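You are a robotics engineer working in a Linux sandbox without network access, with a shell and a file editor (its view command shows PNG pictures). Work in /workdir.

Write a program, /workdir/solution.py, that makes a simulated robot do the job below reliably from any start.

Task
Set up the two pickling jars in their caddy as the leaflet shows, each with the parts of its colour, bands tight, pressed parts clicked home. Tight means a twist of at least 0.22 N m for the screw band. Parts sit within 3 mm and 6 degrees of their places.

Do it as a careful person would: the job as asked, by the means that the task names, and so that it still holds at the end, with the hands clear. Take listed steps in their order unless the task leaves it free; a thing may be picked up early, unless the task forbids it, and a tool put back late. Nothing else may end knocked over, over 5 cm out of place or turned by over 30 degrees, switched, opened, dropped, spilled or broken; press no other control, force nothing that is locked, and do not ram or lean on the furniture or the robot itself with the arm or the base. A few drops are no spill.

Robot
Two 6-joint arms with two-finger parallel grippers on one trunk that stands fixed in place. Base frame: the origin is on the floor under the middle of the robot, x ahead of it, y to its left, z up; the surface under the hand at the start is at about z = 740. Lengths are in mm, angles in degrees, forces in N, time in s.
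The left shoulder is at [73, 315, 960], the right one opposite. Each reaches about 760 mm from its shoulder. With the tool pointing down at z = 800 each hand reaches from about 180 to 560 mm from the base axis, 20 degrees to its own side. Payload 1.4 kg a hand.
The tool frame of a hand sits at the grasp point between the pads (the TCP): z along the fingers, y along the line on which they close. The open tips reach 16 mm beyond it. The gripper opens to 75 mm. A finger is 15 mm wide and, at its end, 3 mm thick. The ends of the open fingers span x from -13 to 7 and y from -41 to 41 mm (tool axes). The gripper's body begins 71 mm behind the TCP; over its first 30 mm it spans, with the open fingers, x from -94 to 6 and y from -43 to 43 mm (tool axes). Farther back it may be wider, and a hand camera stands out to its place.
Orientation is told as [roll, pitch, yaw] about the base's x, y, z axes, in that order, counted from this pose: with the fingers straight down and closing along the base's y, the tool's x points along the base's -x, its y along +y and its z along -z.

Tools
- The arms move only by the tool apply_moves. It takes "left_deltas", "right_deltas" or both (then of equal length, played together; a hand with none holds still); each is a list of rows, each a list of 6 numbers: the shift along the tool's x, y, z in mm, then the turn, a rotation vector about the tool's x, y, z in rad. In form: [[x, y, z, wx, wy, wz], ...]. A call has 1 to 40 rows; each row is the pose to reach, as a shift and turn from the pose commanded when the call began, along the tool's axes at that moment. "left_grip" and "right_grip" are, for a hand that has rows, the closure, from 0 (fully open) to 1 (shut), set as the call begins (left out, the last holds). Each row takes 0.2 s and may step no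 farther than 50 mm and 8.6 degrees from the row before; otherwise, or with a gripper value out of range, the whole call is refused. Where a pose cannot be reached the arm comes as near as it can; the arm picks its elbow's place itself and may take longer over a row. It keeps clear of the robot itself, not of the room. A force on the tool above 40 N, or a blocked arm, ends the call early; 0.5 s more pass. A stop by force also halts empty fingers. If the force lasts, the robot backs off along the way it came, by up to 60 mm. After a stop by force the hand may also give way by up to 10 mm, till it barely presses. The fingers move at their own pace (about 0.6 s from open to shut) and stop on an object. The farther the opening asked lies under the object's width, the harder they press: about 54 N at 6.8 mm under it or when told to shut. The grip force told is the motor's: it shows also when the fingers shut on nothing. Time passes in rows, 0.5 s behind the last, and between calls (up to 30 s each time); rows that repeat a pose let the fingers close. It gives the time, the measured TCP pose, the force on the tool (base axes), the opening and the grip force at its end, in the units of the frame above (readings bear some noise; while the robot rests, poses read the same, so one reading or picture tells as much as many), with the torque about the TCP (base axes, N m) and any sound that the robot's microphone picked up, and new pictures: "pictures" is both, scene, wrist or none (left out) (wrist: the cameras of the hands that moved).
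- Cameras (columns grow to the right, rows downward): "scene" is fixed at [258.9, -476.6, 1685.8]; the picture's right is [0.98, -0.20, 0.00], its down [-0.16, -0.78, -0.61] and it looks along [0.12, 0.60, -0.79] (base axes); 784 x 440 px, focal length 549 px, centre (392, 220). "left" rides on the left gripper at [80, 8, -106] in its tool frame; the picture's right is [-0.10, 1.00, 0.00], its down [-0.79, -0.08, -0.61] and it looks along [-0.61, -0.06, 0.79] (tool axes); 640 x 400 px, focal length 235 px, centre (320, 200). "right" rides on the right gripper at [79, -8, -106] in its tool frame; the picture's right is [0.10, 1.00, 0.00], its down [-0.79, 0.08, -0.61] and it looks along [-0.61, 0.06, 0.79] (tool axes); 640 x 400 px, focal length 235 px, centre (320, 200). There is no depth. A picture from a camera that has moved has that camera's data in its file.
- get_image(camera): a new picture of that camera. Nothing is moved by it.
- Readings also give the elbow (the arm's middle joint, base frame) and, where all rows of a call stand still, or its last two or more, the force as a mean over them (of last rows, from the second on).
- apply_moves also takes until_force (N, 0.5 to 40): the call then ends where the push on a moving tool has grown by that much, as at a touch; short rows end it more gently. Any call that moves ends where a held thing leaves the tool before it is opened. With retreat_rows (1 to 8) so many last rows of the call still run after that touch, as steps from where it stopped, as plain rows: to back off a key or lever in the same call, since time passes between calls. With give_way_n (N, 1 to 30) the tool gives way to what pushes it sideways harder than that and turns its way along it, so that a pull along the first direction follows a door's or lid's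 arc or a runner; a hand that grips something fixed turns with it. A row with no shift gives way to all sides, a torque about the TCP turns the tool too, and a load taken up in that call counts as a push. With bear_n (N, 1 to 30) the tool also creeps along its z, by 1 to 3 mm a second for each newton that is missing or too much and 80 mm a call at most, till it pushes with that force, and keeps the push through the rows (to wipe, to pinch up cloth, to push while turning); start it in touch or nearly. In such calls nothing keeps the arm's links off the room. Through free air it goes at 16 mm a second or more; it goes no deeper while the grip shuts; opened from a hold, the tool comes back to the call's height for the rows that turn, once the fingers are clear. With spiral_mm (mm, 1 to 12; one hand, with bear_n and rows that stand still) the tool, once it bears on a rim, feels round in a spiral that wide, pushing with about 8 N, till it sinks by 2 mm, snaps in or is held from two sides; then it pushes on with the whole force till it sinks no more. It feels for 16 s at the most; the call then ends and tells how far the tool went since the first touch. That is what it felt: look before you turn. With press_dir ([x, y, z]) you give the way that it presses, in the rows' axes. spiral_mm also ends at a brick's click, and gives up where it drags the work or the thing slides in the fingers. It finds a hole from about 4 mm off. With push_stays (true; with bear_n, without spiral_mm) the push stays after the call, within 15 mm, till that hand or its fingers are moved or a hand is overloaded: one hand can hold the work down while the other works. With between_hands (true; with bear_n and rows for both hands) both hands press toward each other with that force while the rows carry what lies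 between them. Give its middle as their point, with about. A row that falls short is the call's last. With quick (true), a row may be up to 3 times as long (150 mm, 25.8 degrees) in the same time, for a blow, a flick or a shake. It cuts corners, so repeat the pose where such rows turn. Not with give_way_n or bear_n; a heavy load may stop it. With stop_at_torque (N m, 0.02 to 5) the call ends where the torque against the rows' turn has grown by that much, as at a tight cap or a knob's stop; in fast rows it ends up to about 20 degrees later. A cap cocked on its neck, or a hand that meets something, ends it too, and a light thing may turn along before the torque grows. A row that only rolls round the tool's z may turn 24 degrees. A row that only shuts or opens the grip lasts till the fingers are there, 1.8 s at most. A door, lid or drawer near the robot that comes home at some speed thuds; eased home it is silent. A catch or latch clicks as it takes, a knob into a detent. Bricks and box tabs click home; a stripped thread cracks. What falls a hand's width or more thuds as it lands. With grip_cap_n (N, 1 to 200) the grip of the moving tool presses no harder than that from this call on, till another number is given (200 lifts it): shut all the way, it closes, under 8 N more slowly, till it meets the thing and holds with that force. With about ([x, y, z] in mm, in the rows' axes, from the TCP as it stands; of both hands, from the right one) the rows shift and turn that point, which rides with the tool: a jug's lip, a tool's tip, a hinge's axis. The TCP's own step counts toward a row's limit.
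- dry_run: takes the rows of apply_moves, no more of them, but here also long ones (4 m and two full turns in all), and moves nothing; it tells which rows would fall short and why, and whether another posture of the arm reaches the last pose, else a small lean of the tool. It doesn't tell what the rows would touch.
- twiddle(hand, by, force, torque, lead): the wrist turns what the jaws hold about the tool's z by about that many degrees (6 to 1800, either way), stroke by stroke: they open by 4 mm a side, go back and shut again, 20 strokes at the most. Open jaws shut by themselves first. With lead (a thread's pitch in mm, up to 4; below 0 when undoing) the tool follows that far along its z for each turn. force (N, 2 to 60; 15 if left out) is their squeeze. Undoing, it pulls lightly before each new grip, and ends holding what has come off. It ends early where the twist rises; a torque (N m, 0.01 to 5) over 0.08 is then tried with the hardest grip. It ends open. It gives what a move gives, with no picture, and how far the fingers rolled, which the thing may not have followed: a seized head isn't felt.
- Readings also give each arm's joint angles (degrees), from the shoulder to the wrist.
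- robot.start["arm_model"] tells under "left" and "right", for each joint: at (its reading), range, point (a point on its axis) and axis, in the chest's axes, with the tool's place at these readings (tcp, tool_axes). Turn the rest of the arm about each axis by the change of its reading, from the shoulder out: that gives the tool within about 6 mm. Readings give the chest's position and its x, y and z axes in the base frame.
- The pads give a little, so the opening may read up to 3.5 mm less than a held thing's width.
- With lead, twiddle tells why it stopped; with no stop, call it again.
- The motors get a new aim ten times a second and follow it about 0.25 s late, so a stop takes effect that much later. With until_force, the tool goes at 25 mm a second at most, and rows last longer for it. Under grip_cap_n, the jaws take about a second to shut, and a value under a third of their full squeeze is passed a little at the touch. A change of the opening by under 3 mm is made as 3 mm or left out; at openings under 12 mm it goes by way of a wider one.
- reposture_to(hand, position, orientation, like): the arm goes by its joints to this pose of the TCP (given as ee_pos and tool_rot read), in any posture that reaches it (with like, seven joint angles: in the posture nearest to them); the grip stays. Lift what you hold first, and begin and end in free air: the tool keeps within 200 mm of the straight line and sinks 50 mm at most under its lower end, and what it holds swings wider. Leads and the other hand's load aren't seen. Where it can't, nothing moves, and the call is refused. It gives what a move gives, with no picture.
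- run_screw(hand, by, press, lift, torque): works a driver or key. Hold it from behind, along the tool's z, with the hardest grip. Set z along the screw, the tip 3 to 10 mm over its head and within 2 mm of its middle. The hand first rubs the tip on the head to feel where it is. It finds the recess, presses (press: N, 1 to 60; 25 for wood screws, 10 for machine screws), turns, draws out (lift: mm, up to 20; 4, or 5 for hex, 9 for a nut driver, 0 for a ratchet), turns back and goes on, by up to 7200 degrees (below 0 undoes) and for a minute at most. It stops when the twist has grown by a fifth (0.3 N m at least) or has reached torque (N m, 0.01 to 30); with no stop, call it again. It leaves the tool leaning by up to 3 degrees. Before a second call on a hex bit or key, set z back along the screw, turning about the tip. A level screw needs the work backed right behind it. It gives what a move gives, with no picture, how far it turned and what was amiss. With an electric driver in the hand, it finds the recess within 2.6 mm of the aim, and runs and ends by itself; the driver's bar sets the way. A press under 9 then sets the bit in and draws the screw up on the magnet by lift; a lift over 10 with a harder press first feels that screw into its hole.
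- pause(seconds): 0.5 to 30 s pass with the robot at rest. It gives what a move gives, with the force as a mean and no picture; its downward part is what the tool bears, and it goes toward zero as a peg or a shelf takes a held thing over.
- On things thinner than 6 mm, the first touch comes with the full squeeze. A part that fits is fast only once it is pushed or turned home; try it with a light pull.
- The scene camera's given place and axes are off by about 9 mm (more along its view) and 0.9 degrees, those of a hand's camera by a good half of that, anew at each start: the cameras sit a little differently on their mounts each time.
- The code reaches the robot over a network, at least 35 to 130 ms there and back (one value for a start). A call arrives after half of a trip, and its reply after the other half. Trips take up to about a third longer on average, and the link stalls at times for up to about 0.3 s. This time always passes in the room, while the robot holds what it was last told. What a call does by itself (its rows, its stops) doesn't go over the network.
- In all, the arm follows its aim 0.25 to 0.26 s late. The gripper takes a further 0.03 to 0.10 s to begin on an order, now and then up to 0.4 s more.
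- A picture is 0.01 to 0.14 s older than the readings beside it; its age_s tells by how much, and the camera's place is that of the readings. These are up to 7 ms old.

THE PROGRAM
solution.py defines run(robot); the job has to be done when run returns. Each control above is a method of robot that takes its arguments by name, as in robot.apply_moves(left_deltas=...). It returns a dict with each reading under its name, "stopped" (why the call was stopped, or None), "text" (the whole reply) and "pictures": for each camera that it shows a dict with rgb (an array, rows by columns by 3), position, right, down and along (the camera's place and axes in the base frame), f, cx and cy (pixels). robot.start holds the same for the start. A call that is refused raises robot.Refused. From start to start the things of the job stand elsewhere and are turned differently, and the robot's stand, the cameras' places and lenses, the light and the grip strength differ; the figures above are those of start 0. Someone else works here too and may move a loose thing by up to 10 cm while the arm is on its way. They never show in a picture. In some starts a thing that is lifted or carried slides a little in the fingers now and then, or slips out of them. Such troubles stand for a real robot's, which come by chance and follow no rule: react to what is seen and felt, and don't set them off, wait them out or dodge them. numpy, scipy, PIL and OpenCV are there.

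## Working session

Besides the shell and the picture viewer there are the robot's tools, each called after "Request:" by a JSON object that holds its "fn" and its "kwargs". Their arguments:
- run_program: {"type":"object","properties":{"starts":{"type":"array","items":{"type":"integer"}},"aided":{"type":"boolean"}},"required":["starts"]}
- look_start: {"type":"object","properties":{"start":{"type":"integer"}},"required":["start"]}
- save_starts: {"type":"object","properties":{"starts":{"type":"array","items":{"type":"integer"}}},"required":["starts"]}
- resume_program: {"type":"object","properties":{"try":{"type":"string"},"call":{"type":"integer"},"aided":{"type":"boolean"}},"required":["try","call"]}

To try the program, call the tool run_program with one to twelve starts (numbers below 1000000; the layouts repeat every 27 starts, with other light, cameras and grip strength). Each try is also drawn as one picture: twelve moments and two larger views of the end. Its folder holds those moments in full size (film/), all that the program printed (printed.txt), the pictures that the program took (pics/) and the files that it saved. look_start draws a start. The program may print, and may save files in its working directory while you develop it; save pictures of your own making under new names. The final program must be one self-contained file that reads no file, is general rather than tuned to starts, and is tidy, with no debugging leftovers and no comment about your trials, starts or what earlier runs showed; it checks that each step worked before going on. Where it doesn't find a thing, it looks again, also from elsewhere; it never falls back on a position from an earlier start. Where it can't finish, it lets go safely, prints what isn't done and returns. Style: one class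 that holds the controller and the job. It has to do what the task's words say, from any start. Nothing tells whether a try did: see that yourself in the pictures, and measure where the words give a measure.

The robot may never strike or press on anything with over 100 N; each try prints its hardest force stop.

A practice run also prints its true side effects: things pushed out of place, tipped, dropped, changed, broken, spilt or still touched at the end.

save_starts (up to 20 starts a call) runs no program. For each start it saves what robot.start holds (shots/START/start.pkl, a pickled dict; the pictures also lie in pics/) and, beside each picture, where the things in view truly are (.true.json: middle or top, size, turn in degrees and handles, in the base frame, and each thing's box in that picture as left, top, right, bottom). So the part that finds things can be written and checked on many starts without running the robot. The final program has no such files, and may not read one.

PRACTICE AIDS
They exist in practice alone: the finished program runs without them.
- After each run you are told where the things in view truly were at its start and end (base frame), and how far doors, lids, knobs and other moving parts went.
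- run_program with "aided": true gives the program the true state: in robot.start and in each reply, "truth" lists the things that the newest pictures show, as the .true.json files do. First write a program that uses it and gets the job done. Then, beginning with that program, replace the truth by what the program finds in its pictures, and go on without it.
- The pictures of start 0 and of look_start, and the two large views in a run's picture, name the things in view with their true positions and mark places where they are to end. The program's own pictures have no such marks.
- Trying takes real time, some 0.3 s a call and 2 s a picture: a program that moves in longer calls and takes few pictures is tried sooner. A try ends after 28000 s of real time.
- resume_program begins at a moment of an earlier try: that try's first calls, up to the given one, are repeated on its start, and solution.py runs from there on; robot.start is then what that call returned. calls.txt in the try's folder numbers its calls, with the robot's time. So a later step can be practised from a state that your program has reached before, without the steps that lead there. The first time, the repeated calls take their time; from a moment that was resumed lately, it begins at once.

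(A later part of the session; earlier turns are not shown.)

View /workdir/v/a.png

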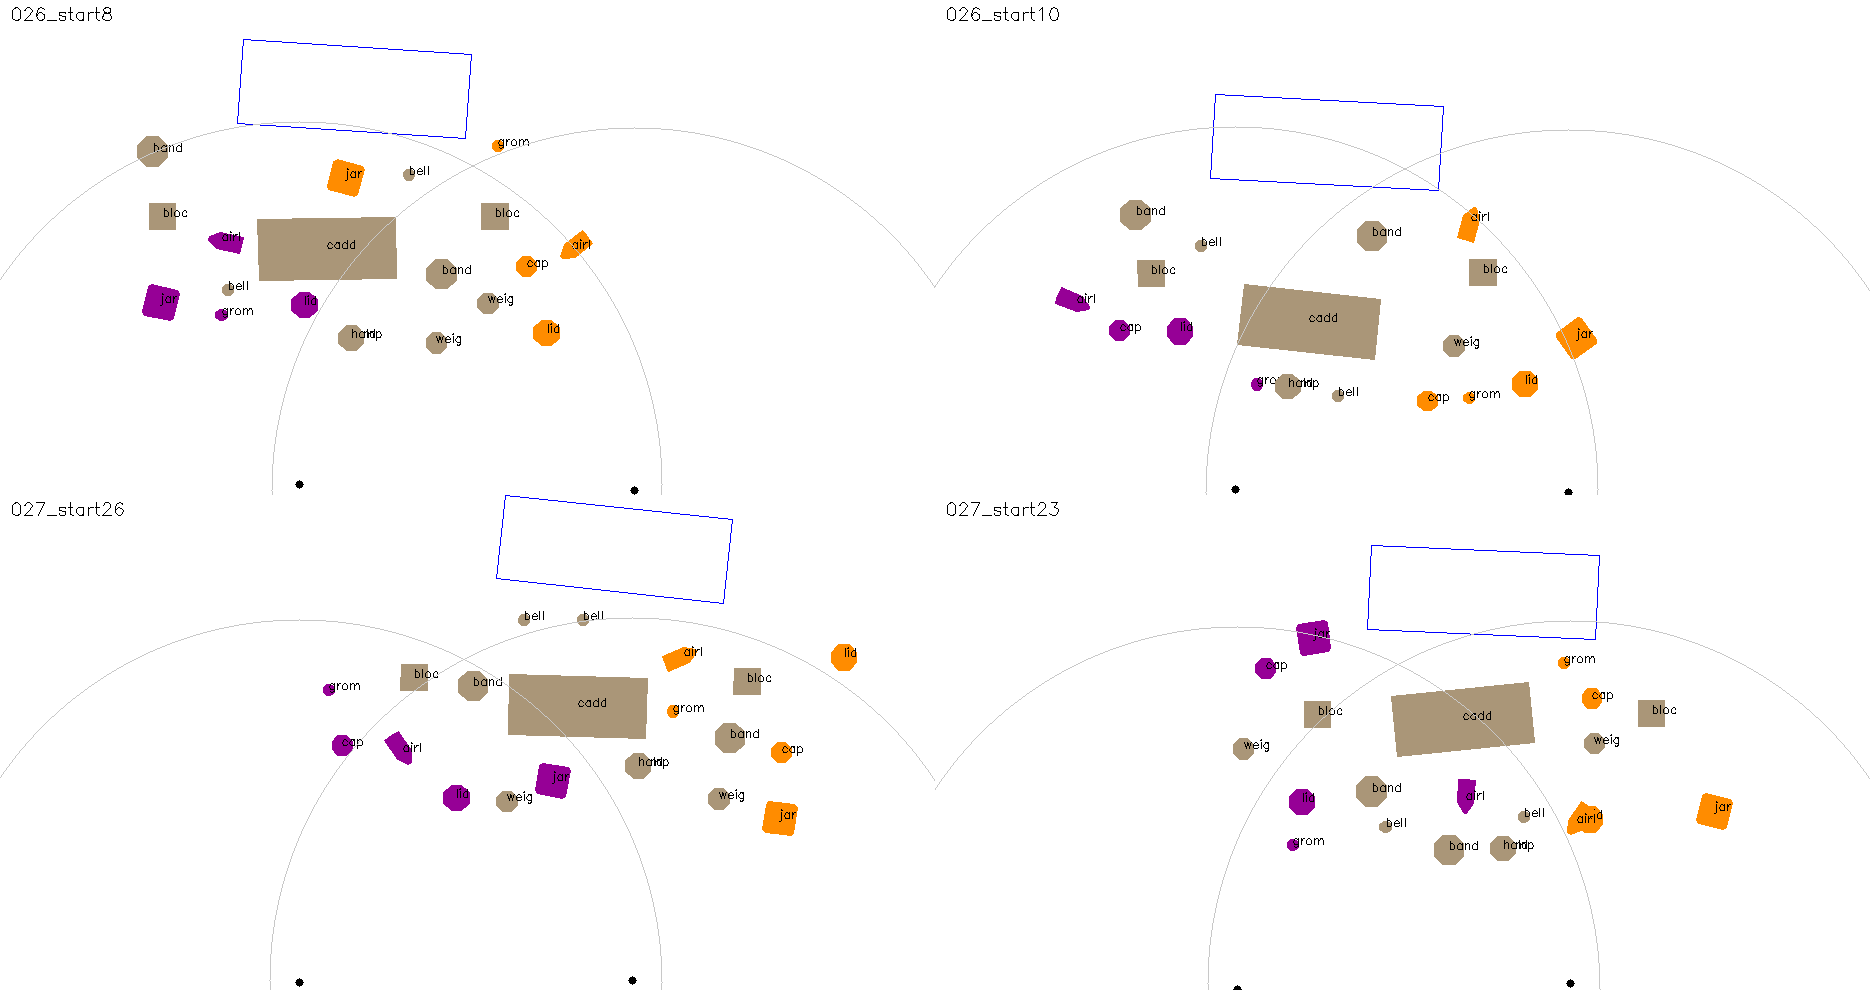

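```bash
cd /workdir; ls; wc -l src/*; cat src/a_head.py src/b_shapes.py
```

```text
build.sh
dev
pics
runs
shots
solution.py
src
src_v1
start0
v
   177 src/a_head.py
   161 src/b_shapes.py
   237 src/c_vision.py
    76 src/d_hand.py
   476 src/e_model.py
   213 src/f_move.py
   136 src/g_plan.py
   249 src/h_work.py
   200 src/i_job.py
  1925 total
"""Sets up the two pickling jars in their caddy, step by step as the leaflet shows.

One Kalman filter holds the pose of every thing together with the errors of both arms and their
cameras; each hand picture updates it by fitting the outlines of the things' shapes to the edges.
Grasps, places to hand things over and paths are searched anew from that model before each move.
The arms are soft, so a push is commanded as the joint offsets that yield the wanted force.
Lengths are in mm, angles in rad unless they are given to np.radians, forces in N.
"""
from contextlib import contextmanager, suppress
from itertools import product
from types import SimpleNamespace

import cv2
import numpy as np
from scipy.spatial.transform import Rotation

cv2.setNumThreads(1)

TABLE = 740.0
TRUNK = np.array([135.0, 420.0, 1000.0])
UP = np.array([0.0, 0.0, 1.0])
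DOWN = np.diag([-1.0, 1.0, -1.0])


class Record(SimpleNamespace):
    """Named values; a record equals only itself."""

    __eq__, __ne__, __hash__ = object.__eq__, object.__ne__, object.__hash__


# ---------------------------------------------------------------- poses

def frame(p=(0, 0, 0), R=np.eye(3)):
    p, R = np.asarray(p, float), np.asarray(R, float)
    T = np.zeros(np.broadcast_shapes(p.shape[:-1], R.shape[:-2]) + (4, 4))
    T[..., :3, :3], T[..., :3, 3], T[..., 3, 3] = R, p, 1
    return T


def spin(axis, angle):
    c, s = np.cos(angle), np.sin(angle)
    i, j = (axis + 1) % 3, (axis + 2) % 3
    R = np.zeros(np.shape(angle) + (3, 3))
    R[..., axis, axis], R[..., i, i], R[..., j, j], R[..., i, j], R[..., j, i] = 1, c, c, -s, s
    return R


def inverse(T):
    R = np.swapaxes(T[..., :3, :3], -1, -2)
    return frame(-(R @ T[..., :3, 3:])[..., 0], R)


def apply(T, points):
    return points @ np.swapaxes(T[..., :3, :3], -1, -2) + T[..., None, :3, 3]


def step_to_pose(step):
    return frame(step[..., :3], Rotation.from_rotvec(step[..., 3:]).as_matrix())


def pose_to_step(T):
    return np.concatenate([T[..., :3, 3], Rotation.from_matrix(T[..., :3, :3]).as_rotvec()], -1)


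def adjoint(T):
    R = T[:3, :3]
    return np.block([[R, np.cross(T[:3, 3], R.T).T], [np.zeros((3, 3)), R]])


def heading(v):
    return np.arctan2(v[..., 1], v[..., 0])


def wrapped(angle):
    return (angle + np.pi) % (2 * np.pi) - np.pi


def length(v):
    return np.linalg.norm(v, axis=-1)


def ramp(x, low, high):
    return np.clip((x - low) / (high - low), 0, 1)


def doubt(shift, turn):
    """Covariance of a pose from its spreads in mm and degrees."""
    return np.diag(np.r_[np.broadcast_to(shift, 3), np.radians(np.broadcast_to(turn, 3))] ** 2)


# ---------------------------------------------------------------- arms

JOINTS = [0, 1, 3, 4, 5, 6]
AXES = [2, 1, 1, 1, 0, 2]
REST = np.radians([0, 0, 90, 90, 90, 0])
STIFFNESS = np.array([80.0, 80.0, 80.0, 10.0, 10.0, 10.0])
FRICTION = np.radians([0.19, 0.6, 0.41, 0.3, 0.36, 0.34])
# Spread of the joints' reading errors: offset, drift, play under load, flex per N m, backlash.
JOINT_DOUBT = np.radians([[1.5, 1.5, 1.5, 4.0, 2.0, 2.0],
                          [0.07, 0.04, 0.05, 0.12, 0.12, 0.1],
                          [0.0, 0.0, 0.0, 0.4, 0.25, 0.0],
                          [0.03, 0.05, 0.15, 0.6, 0.4, 0.0],
                          [0.15, 0.03, 0.03, 0.05, 0.08, 0.1]])


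def arm_geometry(model, chest):
    """Joint centres, signs and limits, with the angles counted from the posture REST."""
    points = np.array(model["point"])[JOINTS] + chest
    axes = np.array(model["axis"])[JOINTS]
    tcp = np.array(model["tcp"]) + chest
    back = REST - np.radians(model["at"])[JOINTS]
    for i in range(6):
        R = Rotation.from_rotvec(axes[i] * back[i]).as_matrix()
        points[i + 1:] = (points[i + 1:] - points[i]) @ R.T + points[i]
        axes[i + 1:] = axes[i + 1:] @ R.T
        tcp = R @ (tcp - points[i]) + points[i]
    points = points.round()
    points[4] = points[5] = points[5, 0], points[5, 1], points[4, 2]
    sign = np.sign(axes[range(6), AXES])
    limits = np.sort(sign[:, None] * (np.radians(model["range"])[JOINTS] - REST[:, None]), axis=1)
    limits[2:4, 0] = np.radians([-71, -165])
    return Record(points=points, tcp=tcp, sign=sign, limits=limits)


def links(geometry, q):
    """Poses of the six joints and of the tool."""
    T, poses = np.eye(4), []
    for i, offset in enumerate(np.diff(geometry.points, axis=0, prepend=0)):
        T = T @ frame(offset, spin(AXES[i], q[..., i]))
        poses.append(T)
    return np.stack(poses + [T @ frame(geometry.tcp - geometry.points[5], DOWN)], axis=-3)


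def tool_at(geometry, q):
    return links(geometry, q)[..., 6, :, :]


def joints_for(geometry, T):
    """Inverse kinematics; a pose out of reach yields the arm stretched toward it."""
    R = T[..., :3, :3] @ DOWN
    wrist = T[..., :3, 3] - R @ (geometry.tcp - geometry.points[5]) - geometry.points[0]
    swing = heading(wrist)
    M = spin(2, -swing) @ R
    slope = np.arctan2(M[..., 0, 2], M[..., 2, 2])
    stub, upper, fore, drop = np.diff(geometry.points[:5], axis=0) @ [1, 0, 1j]
    reach = length(wrist[..., :2]) + 1j * wrist[..., 2] - stub - drop * np.exp(-1j * slope)
    cosine = (abs(reach) ** 2 - abs(upper) ** 2 - abs(fore) ** 2) / (2 * abs(upper * fore))
    elbow = np.maximum(np.arccos(np.clip(cosine, -1, 1)) + np.angle(fore / upper), geometry.limits[2, 0])
    shoulder = np.angle((upper + fore * np.exp(-1j * elbow)) / reach)
    return np.stack([swing, shoulder, elbow, wrapped(slope - shoulder - elbow),
                     -np.arcsin(np.clip(M[..., 1, 2], -1, 1)), np.arctan2(M[..., 1, 0], M[..., 1, 1])], -1)


def joint_axes(poses):
    return np.stack([poses[..., i, :3, axis] for i, axis in enumerate(AXES)], axis=-2)


def torques(poses, point, force):
    """Joint torques (N m) of a force that acts at a point of the last link."""
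    lever = (point[..., None, :] - poses[..., :6, :3, 3]) / 1000
    return (np.cross(lever, np.asarray(force)[..., None, :]) * joint_axes(poses)).sum(-1)


def gravity_torques(poses):
    P = poses[..., :3, 3]
    hand = (poses[..., 6, :, :] @ [-44, 0, -100, 1])[..., :3]
    centres = [(P[..., i, :] + P[..., i + 1, :]) / 2 for i in (1, 2, 3)] + [P[..., 5, :], hand]
    return sum(torques(poses, centre, -9.81 * mass * UP) * (np.arange(6) <= i + 1)
               for i, (centre, mass) in enumerate(zip(centres, (1.4, 1.0, 0.45, 0.4, 0.7))))


def error_terms(geometry, q, load, slack):
    """What each row of JOINT_DOUBT is multiplied by, at a posture and a load on the tool."""
    poses = links(geometry, q)
    torque = gravity_torques(poses) + torques(poses, poses[..., 6, :3, 3], load)
    return np.stack(np.broadcast_arrays(1.0, 1.0, np.tanh(torque / 0.1), torque, slack), axis=-2)


# ---------------------------------------------------------------- shapes

def solid(profile, core=(0, 0), at=(0, 0), hole=False):
    """A rectangle of half sizes core, grown by the radius that the profile gives for each height."""
    r, z = np.array(profile, float).T
    return Record(r=r, z=z, rising=z + 1e-4 * np.arange(len(z)), core=np.array(core, float),
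                  at=np.array(at, float), hole=hole)


def ring(s, i, count=24):
    angle = (np.arange(count) + 0.5) * 2 * np.pi / count
    way = np.c_[np.cos(angle), np.sin(angle)]
    return np.c_[s.at + s.core * np.sign(way) + s.r[i] * way, np.full(count, s.z[i])]


def patches(solids):
    """Convex pieces that add to a silhouette, or cut from it, as pairs of corners and value."""
    return [(np.vstack([ring(s, i), ring(s, min(i + 1, len(s.r) - 1))]), int(not s.hole))
            for s in solids for i in range(max(len(s.r) - 1, 1))]


def finger_patches(opening):
    points = np.vstack([FINGER, [[7, 64, -68], [-90, 38, -62]]]) + [0, opening / 2 - 37.5, 0]
    return [(piece * [1, side, 1], 1) for piece in (points[1:6], points[[0, 1, 5, 6, 7]]) for side in (-1, 1)]


def shape(solids, lines=(), tinted=None, glass=(), clear_above=-1, **rest):
    """Opaque solids, lines drawn on them, the part that shows the thing's colour, and glass round them."""
    hull = glass or [s for s in solids if not s.hole]
    height = max(s.z[-1] for s in hull)
    radius = max(length(s.core) + s.r.max() for s in hull)
    return Record(solids=solids, lines=[np.array(line, float) for line in lines], glass=glass, hull=hull, clear_above=clear_above,
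                  tinted=patches(tinted or [s for s in solids if not s.hole]), height=height, radius=radius,
                  middle=UP * height / 2, bound=np.hypot(radius, height / 2), **rest)


def rectangle(centre, u, v):
    return [np.add(centre, np.multiply(u, a) + np.multiply(v, b))
            for a, b in ((-1, -1), (1, -1), (1, 1), (-1, 1), (-1, -1))]


POCKETS = {"purple": -68.0, "orange": 68.0}
TAG_Y = -43.7
LABEL = np.array([0, -29.1, 49.0])
LEAFLET = np.array([[0, 207.5, 0], [0, -207.5, 0], [153, -207.5, 250], [153, 207.5, 250]])
FINGER = np.array([[6, 62.6, -52], [6, 45.4, -11.6], [5.6, 40.7, 16.1], [5.6, 38, 16.1],
                   [-7.4, 37.6, 14.6], [-47, 39.5, -31]])

SHAPES = {
    "caddy": shape(
        [solid([(0, 0), (0, 34)], (125, 55)), solid([(10.4, 10), (10.4, 34)], hole=True)]
        + [solid([(2, 10), (2, 32), (4, 34)], (28, 28), (x, 0), hole=True) for x in POCKETS.values()],
        [rectangle((x, TAG_Y, 34), (28.4, 0, 0), (0, 6.9, 0)) for x in POCKETS.values()], turns=2),
    "jar": shape(
        [solid([(5.5, 4), (5.5, 73.3)], (20.7, 20.7))], [rectangle(LABEL, (21, 0, 0), (0, 0, 12))],
        glass=[solid([(8.5, 0), (8.5, 79)], (20.5, 20.5)), solid([(25, 79), (25, 102)])], clear_above=65, turns=4),
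    "weight": shape([solid([(18.8, 0), (20, 2), (20, 8.7), (6.8, 8.7), (6.8, 25.6), (4.8, 27.5)])], turns=0),
    "lid": shape([solid([(19.5, 0), (21, 4.8), (25, 4.8), (25, 7.3), (11.9, 7.3), (11.9, 18)]),
                  solid([(7, 0), (7, 16), (8.2, 18)], hole=True)], turns=0),
    "band": shape([solid([(29, 0), (29, 12.7), (28, 15)]),
                   solid([(25.5, 0), (25.5, 13), (20.3, 13), (20.3, 15)], hole=True)],
                  tinted=[solid([(29, 13), (28, 15)]), solid([(20.3, 14)], hole=True)], turns=0),
    "grommet": shape([solid([(5.4, 0), (7, 2), (7, 8), (11, 8), (11, 17)]),
                      solid([(3.7, 0), (3.7, 16), (4.7, 17)], hole=True)], turns=0),
    "airlock": shape([solid([(2.4, 0), (3.4, 1), (3.4, 13), (7.3, 13), (16.5, 18.3), (16.5, 21.9),
                             (4.1, 21.9), (4.1, 50.3), (2.5, 52)])],
                     glass=[solid([(3.4, 0), (3.4, 18.3)]), solid([(16.5, 18.3), (16.5, 60)])], turns=0),
    "bell": shape([solid([(11, 0), (11, 28.8), (6, 30)]), solid([(9.5, 0), (9.5, 28)], hole=True)], turns=0),
    "cap": shape([solid([(19.5, 0), (19.5, 12.4), (10, 14)]), solid([(17, 0), (17, 11)], hole=True)], turns=0),
    "tamper": shape([solid([(10, 0), (10, 32), (6.9, 46), (6.9, 70), (11, 81), (11, 98), (7, 104)])], turns=0),
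    "holder": shape([solid([(24, 0), (24, 11), (19.7, 30)]), solid([(11, 11), (11, 30)], hole=True)], turns=0),
    "block": shape([solid([(0, 0), (0, 21.5)], (24, 24)), solid([(3.9, 5), (3.9, 21.5)], hole=True)], turns=4),
    "fingers": Record(solids=[], glass=[], clear_above=-99, lines=[FINGER, FINGER * [1, -1, 1]], tinted=finger_patches(75),
                      middle=np.zeros(3), bound=60),
}
HOLDER_FLOOR = 11.0
SHAPES["stand"] = shape(SHAPES["holder"].hull + [solid(np.c_[s.r, s.z + HOLDER_FLOOR]) for s in SHAPES["tamper"].hull],
                        turns=0)


def corners(form):
    return np.vstack([ring(s, i, 8) for s in form.hull for i in range(len(s.r))])


def radial(s, P):
    d = np.abs(P[..., :2] - s.at) - s.core
    x, y = d[..., 0], d[..., 1]
    return np.hypot(np.maximum(x, 0), np.maximum(y, 0)) + np.minimum(np.maximum(x, y), 0)


def inside(solids, P, skin=0.15):
    result, z = np.zeros(P.shape[:-1], bool), P[..., 2]
    for s in solids:
        beyond = radial(s, P) - np.interp(z, s.rising, s.r)
        if s.hole:
            result &= (beyond > skin) | (z < s.z[0] - skin) | (z > s.z[-1] + skin)
        else:
            result |= (beyond < -skin) & (z > s.z[0] + skin) & (z < s.z[-1] - skin)
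    return result


def distance(form, P):
    """About how far points in a shape's frame lie from its hull; below zero inside."""
    result = np.inf
    for s in form.hull:
        out = radial(s, P)
        for r, low, high in zip(np.maximum(s.r[:-1], s.r[1:]), s.z[:-1], s.z[1:]):
            if high > low:
                x, y = out - r, np.maximum(low - P[..., 2], P[..., 2] - high)
                result = np.minimum(result, np.hypot(np.maximum(x, 0), np.maximum(y, 0)) + np.minimum(np.maximum(x, y), 0))
    return result


def outline(solids, lines, eye, spacing):
    """Points and tangents along lines, along the creases of solids and along their limbs as seen from eye."""
    points, tangents = [], []
    segments = [pair for line in lines for pair in zip(line[:-1], line[1:])]
    for s in solids:
        for i, (r, z) in enumerate(zip(s.r, s.z)):
            if s.core.any():
                for k, side in product((0, 1), (-1, 1)):
                    along, across = np.eye(3)[k], np.eye(3)[1 - k]
                    middle = np.r_[s.at, z] + side * (s.core[1 - k] + r) * across
                    segments.append((middle - s.core[k] * along, middle + s.core[k] * along))
            if r > 2:
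                points.append(ring(s, i, 4 * int(np.clip(1.6 * r / spacing, 1 if s.core.any() else 3, 18))))
                outward = points[-1][:, :2] - s.at
                tangents.append(np.cross(UP, np.c_[outward - s.core * np.sign(outward), np.zeros(len(outward))]))
            if s.hole or i == 0 or z - s.z[i - 1] < 2.5:
                continue
            if s.core.any():
                sideways = np.array([-eye[1], eye[0]]) / (length(eye[:2]) + 1e-6)
                ways = [sideways, -sideways] if r else np.array(list(product((-1, 1), (-1, 1))))
            else:
                slope = (r - s.r[i - 1]) / (z - s.z[i - 1])
                cosine = (r + slope * (eye[2] - z)) / (length(eye[:2]) + 1e-6)
                angles = heading(eye) + np.arccos(cosine) * np.array([-1, 1]) if abs(cosine) < 1 else []
                ways = [np.array([np.cos(angle), np.sin(angle)]) for angle in angles]
            segments += [[np.r_[s.core * np.sign(way) + s.r[j] * way, s.z[j]] for j in (i - 1, i)] for way in ways]
    for start, end in segments:
        count = int(np.clip(length(end - start) / spacing, 1, 40))
        points.append(start + (np.arange(count)[:, None] + 0.5) / count * (end - start))
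        tangents.append(np.tile(end - start, (count, 1)))
    tangents = np.vstack(tangents)
    return np.vstack(points), tangents / length(tangents)[:, None]


RAY = np.r_[0.6, 1.2, 2:12:1.5, 12:60:3, 60:260:10]


def hidden(form, points, eye):
    """Which points the shape hides from eye, both given in its own frame."""
    way = (eye - points) / length(eye - points)[:, None]
    nearest = ((form.middle - points) * way).sum(1)
    passing = (length(points + nearest[:, None] * way - form.middle) < form.bound) & (nearest > -form.bound)
    steps = np.maximum(nearest[passing] - form.bound, 0)[:, None] + RAY[RAY < 2 * form.bound]
    result = np.zeros(len(points), bool)
    result[passing] = inside(form.solids, points[passing, None] + steps[..., None] * way[passing, None]).any(1)
    return result
```

```bash
cd /workdir; cat src/c_vision.py
```

```text
# ---------------------------------------------------------------- pictures

# How far a pixel is of a colour, from its log red/green, log blue/green and log brightness,
# each counted from that of the table.
TINTS = {
    "table": lambda r, b, l: ramp(r, 0.06, 0.03) * ramp(b, 0.15, 0.08),
    "purple": lambda r, b, l: ramp(np.minimum(r, b), 0.1, 0.4),
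    "orange": lambda r, b, l: ramp(np.minimum(r - 0.1, -b), 0.15, 0.45),
    "carrot": lambda r, b, l: ramp(r, 0.15, 0.35) * ramp(b, -0.05, -0.2),
    "cabbage": lambda r, b, l: ramp(r, 0.1, 0.3) * ramp(b, -0.05, 0.1),
    "brown": lambda r, b, l: ramp(r, 0.25, 0.45),
    "wood": lambda r, b, l: ramp(r, 0.1, 0.22) * ramp(r, 0.55, 0.45) * ramp(b, -0.1, -0.22),
    "white": lambda r, b, l: ramp(r, 0.02, 0.06) * ramp(r, 0.28, 0.2) * ramp(b, -0.15, -0.08) * ramp(l, -0.7, -0.4),
    "dark": lambda r, b, l: ramp(l, -0.6, -1.0) * ramp(r, 0.0, 0.05) * ramp(r, 0.4, 0.3),
    "metal": lambda r, b, l: ramp(r, 0.03, 0.11) * ramp(r, 0.45, 0.35) * ramp(abs(b), 0.3, 0.2),
}


def develop(view, green):
    """Gives a view its colour ratios, counted from the table's colour nearby; returns the table's mean colour."""
    logs = np.log(cv2.GaussianBlur(view.rgb.astype(np.float32), (0, 0), 0.7) + 4)
    ratios = np.dstack([logs[..., 0] - logs[..., 1], logs[..., 2] - logs[..., 1], logs.mean(2)])
    lit = ~view.mask & (view.rgb[..., 1] > 35)
    greenest = min(np.percentile(ratios[..., 0] + ~lit, 3), green[0] + 0.05)
    table = lit & (ratios[..., 0] < greenest + 0.05) & (abs(ratios[..., 1] - green[1]) < 0.2)
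    if table.sum() > 4000:
        green = np.median(ratios[table], axis=0)
    ratios -= green
    for _ in range(3):
        table = lit & (ratios[..., 0] < 0.035) & (abs(ratios[..., 1]) < 0.2)
        small = cv2.resize(np.dstack([ratios * table[..., None], table]).astype(np.float32), None,
                           fx=0.125, fy=0.125, interpolation=cv2.INTER_AREA)
        small = cv2.GaussianBlur(small, (0, 0), 2.5)
        ratios -= cv2.resize(small[..., :3] / (small[..., 3:] + 0.1), table.shape[::-1])
    view.ratios, view.tints = ratios.astype(np.float16), {}
    return green


def tint(view, colour):
    if colour not in view.tints:
        share = TINTS[colour](*np.moveaxis(view.ratios.astype(np.float32), 2, 0))
        view.tints[colour] = np.uint8(255 * share)
    return view.tints[colour]


def project(view, P):
    return P[..., :2] / np.maximum(P[..., 2:], 5) * view.f + view.centre


def sample(image, uv):
    """Interpolated values at pixels given as rows x columns x 2; zero outside the image."""
    return cv2.remap(image, uv.astype(np.float32), None, cv2.INTER_LINEAR).astype(np.float32)


def in_sight(view, P, masked=True):
    """Which points, given in the camera's frame, lie in the picture and not behind the gripper."""
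    uv = project(view, P)
    size = np.array(view.mask.shape[::-1])
    column, row = np.moveaxis(np.clip(uv, 0, size - 1).astype(int), -1, 0)
    return (P[..., 2] > 20) & ((uv > 4) & (uv < size - 5)).all(-1) & ~(view.mask[row, column] & masked)


def silhouette(view, pieces, A):
    """The pixels that convex pieces cover when their pose in the camera's frame is A."""
    image = np.zeros(view.mask.shape, np.uint8)
    for points, value in pieces:
        P = apply(A, points)
        if P[:, 2].max() > 20:
            uv = np.clip(project(view, P), -2000, 2000)
            outward = uv - uv.mean(0)
            hull = cv2.convexHull(np.int32(16 * uv - 8 * outward / (length(outward)[:, None] + 0.5)))
            cv2.fillConvexPoly(image, hull, value, shift=4)
    return image


def grown(image, pixels):
    return cv2.dilate(np.uint8(image), np.ones((2 * pixels + 1,) * 2, np.uint8)) > 0


def gripper_mask(view, tool, opening):
    """The pixels that the gripper covers when its pose in the camera's frame is tool."""
    body = np.array(list(product((7, -94), (-45, 45), (-62, -100))) + list(product((-15,), (-35, 35), (-150,))))
    return grown(silhouette(view, finger_patches(opening) + [(body, 1)], tool), 3)


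def pixel_rates(view, A, points, tangents):
    """Pixels and normals of outline points, and how far along the normals a step of the pose moves them."""
    P = apply(A, points)
    uv = project(view, P)
    along = project(view, P + 0.1 * tangents @ A[:3, :3].T) - uv
    normal = along[:, ::-1] * [1, -1] / (length(along)[:, None] + 1e-9)
    rate = np.c_[normal, -(normal * P[:, :2]).sum(1) / P[:, 2]] * view.f / P[:, 2:] @ A[:3, :3]
    return uv, normal, np.c_[rate, np.cross(points, rate)]


def colour_steps(share, uv, inward, reach):
    """Offsets along inward to where a colour begins, and how clearly it does."""
    offsets = np.arange(-reach, reach + 0.1, 0.5)
    profile = sample(share, uv[:, None] + np.arange(-reach - 3, reach + 3.1, 0.5)[:, None] * inward[:, None]) / 255
    total = np.cumsum(profile, axis=1)
    rise = (total[:, 12:] - 2 * total[:, 6:-6] + total[:, :-12]) / 6
    best = (rise * np.exp(-0.5 * (offsets / reach) ** 2)).argmax(1)
    return offsets[best] + 0.25, ramp(rise[np.arange(len(best)), best], 0.15, 0.6)


def edge_steps(view, uv, normal, reach):
    """Offsets along normal to the nearest edge, and how clear it is."""
    offsets = np.arange(-reach - 1.5, reach + 1.6, 0.5)
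    line = uv[:, None] + offsets[:, None] * normal[:, None]
    along = (normal[:, ::-1] * [1, -1])[:, None]
    profile = np.sqrt(sum(sample(view.rgb, line + k * along) for k in (-1, 0, 1)) / 3 + 2)
    slope = profile[:, 4:] + profile[:, 3:-1] - profile[:, 1:-3] - profile[:, :-4]
    grey = slope.mean(-1, keepdims=True)
    strength = np.sqrt(grey[..., 0] ** 2 + 4 * ((slope - grey) ** 2).mean(-1)) / 2
    before, here, after, offsets = strength[:, :-2], strength[:, 1:-1], strength[:, 2:], offsets[3:-3]
    score = ((here >= before) & (here >= after)) * np.minimum(here, 1.5) * np.exp(-0.5 * (offsets / (0.6 * reach)) ** 2)
    best = np.arange(len(uv)), score.argmax(1)
    fine = (before - after)[best] / np.minimum((before - 2 * here + after)[best], -1e-6) / 4
    return offsets[best[1]] + np.clip(fine, -0.25, 0.25), (score[best] > 0) * ramp(here[best], 0.25, 0.85)


def sides(view, pieces, A, points, tangents):
    """For outline points, the sign of the normal that leads into the silhouette; zero off its border."""
    uv, normal, _ = pixel_rates(view, A, points, tangents)
    cover = sample(255 * silhouette(view, pieces, A), uv[:, None] + [[1.5], [-1.5]] * normal[:, None])
    return np.round((cover[:, 0] - cover[:, 1]) / 255)


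def edges(view, form, A):
    """Points and tangents of the edges that a shape may show; glass shows its silhouette alone."""
    eye = inverse(A)[:3, 3]
    spacing = 3.5 * length(eye - form.middle) / view.f
    points, tangents = outline(form.solids, form.lines, eye, spacing)
    if form.glass:
        more, along = outline(form.glass, [], eye, spacing)
        border = sides(view, patches(form.glass), A, more, along) != 0
        return np.vstack([points, more[border]]), np.vstack([tangents, along[border]])
    return points, tangents


def fit(view, form, colour, A, expected, covariance, visible, coarse=True):
    """Fits a shape to the picture, from the pose A on and held toward the expected one.

    A coarse fit goes by the colour first, and is left out where the nearest edges would do as well.
    Gives the pose, the quadratic form of its fit there, the share of the outline that lies on
    edges and the share that has the right colour inside; None if too little of it is in sight.
    """
    points = np.vstack([piece for piece, _ in form.tinted])[::7]
    points = points[in_sight(view, apply(A, points), False)]
    if len(points) == 0:
        return None
    rates = pixel_rates(view, A, points, np.cross(points - form.middle, inverse(A)[:3, 3]) / 1e4)[2]
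    reach = min(3 * np.sqrt((rates @ covariance * rates).sum(1).mean()), 16) * coarse
    if coarse and reach < 3:
        return None
    reaches = [round(r) for r in (reach, reach * 0.6, reach * 0.35, 3.0) if 3 <= r <= reach] + [2.0, 1.5, 1.5]
    for turn, reach in enumerate(reaches):
        if turn == 0 or reach == 2:
            points, tangents = edges(view, form, A)
            seen = visible(points, A)
            if seen.sum() < 12:
                return None
            points, tangents = points[seen], tangents[seen]
            side = sides(view, form.tinted, A, points, tangents) * (points[:, 2] > form.clear_above)
        uv, normal, rates = pixel_rates(view, A, points, tangents)
        if reach > 2:
            offsets, clear = colour_steps(tint(view, colour), uv, side[:, None] * normal, reach)
            offsets = offsets * side
        else:
            offsets, clear = edge_steps(view, uv, normal, reach)
        done, step = pose_to_step(inverse(expected) @ A), np.zeros(6)
        for scale in (reach, reach / 2, reach / 3):
            weight = clear / (1 + ((offsets - rates @ step) / scale) ** 2) / (0.4 * reach) ** 2
            H, b = rates.T * weight @ rates, rates.T @ (weight * offsets)
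            step = covariance @ np.linalg.solve(np.eye(6) + H @ covariance, b + H @ done) - done
        A = A @ step_to_pose(step)
    inner = (uv + 2 * side[:, None] * normal)[side != 0]
    coloured, bare = (sample(tint(view, c), inner[None]).mean() / 255 for c in (colour, "table")) if len(inner) > 5 else (1, 0)
    support = np.mean(clear * (abs(offsets - rates @ step) < 0.8))
    damping = np.linalg.inv(np.eye(6) + H @ doubt(0.1 + length(A[:3, 3]) / 1200, 0.3 + 20 / form.bound))
    return Record(A=A, H=damping @ H, b=damping @ (b - H @ step), count=len(points), coloured=coloured,
                  support=support, merit=support - 0.35 - 0.6 * max(0.5 - max(coloured, 0.35 * (1 - bare)), 0))


def misfit(fitted, expected, covariance):
    """How unlikely a fit is, in squared spreads, for a pose that was expected with this covariance."""
    offset = pose_to_step(inverse(fitted.A) @ expected)
    pull = fitted.b - fitted.H @ offset
    cost = offset @ fitted.H @ offset - 2 * fitted.b @ offset
    return cost - pull @ covariance @ np.linalg.solve(np.eye(6) + fitted.H @ covariance, pull)


def on_plane(view, camera, uv, height):
    way = camera[:3, :3] @ np.r_[(uv - view.centre) / view.f, 1]
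    return camera[:3, 3] + way * (height - camera[2, 3]) / min(way[2], -1e-3)


def sightings(view, camera, form, colour, stances, ignored):
    """Poses on the table at which a shape, in one of its stances, covers a patch of its colour."""
    patches = np.uint8((tint(view, colour) > 127) & ~ignored)
    count, labels, boxes, centres = cv2.connectedComponentsWithStats(patches)
    found = []
    for label in range(1, count):
        left, top, width, height, area = boxes[label]
        height_of_middle = TABLE + apply(stances[0], form.middle[None])[0, 2]
        spot = on_plane(view, camera, centres[label], height_of_middle)
        size = 2 * form.bound * view.f / max(apply(inverse(camera), spot[None])[0, 2], 20)
        if area < 25 or length(spot - camera[:3, 3]) > 750 or not 0.3 * size < np.hypot(width, height) < 2.4 * size:
            continue
        corner = np.maximum([left, top] - np.int32(size / 2), 0)
        window = np.s_[corner[1]:top + height + int(size / 2), corner[0]:left + width + int(size / 2)]
        part = Record(f=view.f, centre=view.centre - corner, mask=ignored[window])
        patch, tried = labels[window] == label, []
        if tint(view, "table")[window][grown(patch, 5) & ~grown(patch, 2)].mean() < 60:
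            continue
        for stance in stances:
            place = spot * [1, 1, 0] + TABLE * UP
            for _ in range(3):
                pose = frame(place) @ stance
                whole = silhouette(part, form.tinted, inverse(camera) @ pose) > 0
                cover = whole & ~part.mask
                if not cover.any():
                    break
                middle = np.argwhere(cover).mean(0)[::-1]
                place = place + spot - on_plane(part, camera, middle, height_of_middle)
            else:
                hit = (cover & patch).sum()
                overlap = hit / (cover.sum() + area - hit)
                framed = in_sight(view, apply(inverse(camera) @ pose, corners(form)), False)
                shown = cover.sum() / whole.sum() * framed.mean()
                tried.append(Record(view=view, camera=camera, pose=pose, overlap=overlap, shown=shown, area=area))
        best = max(tried, key=lambda t: t.overlap, default=None)
        if best and best.overlap > 0.3 and best.shown > 0.5:
            found.append(best)
    return found
```

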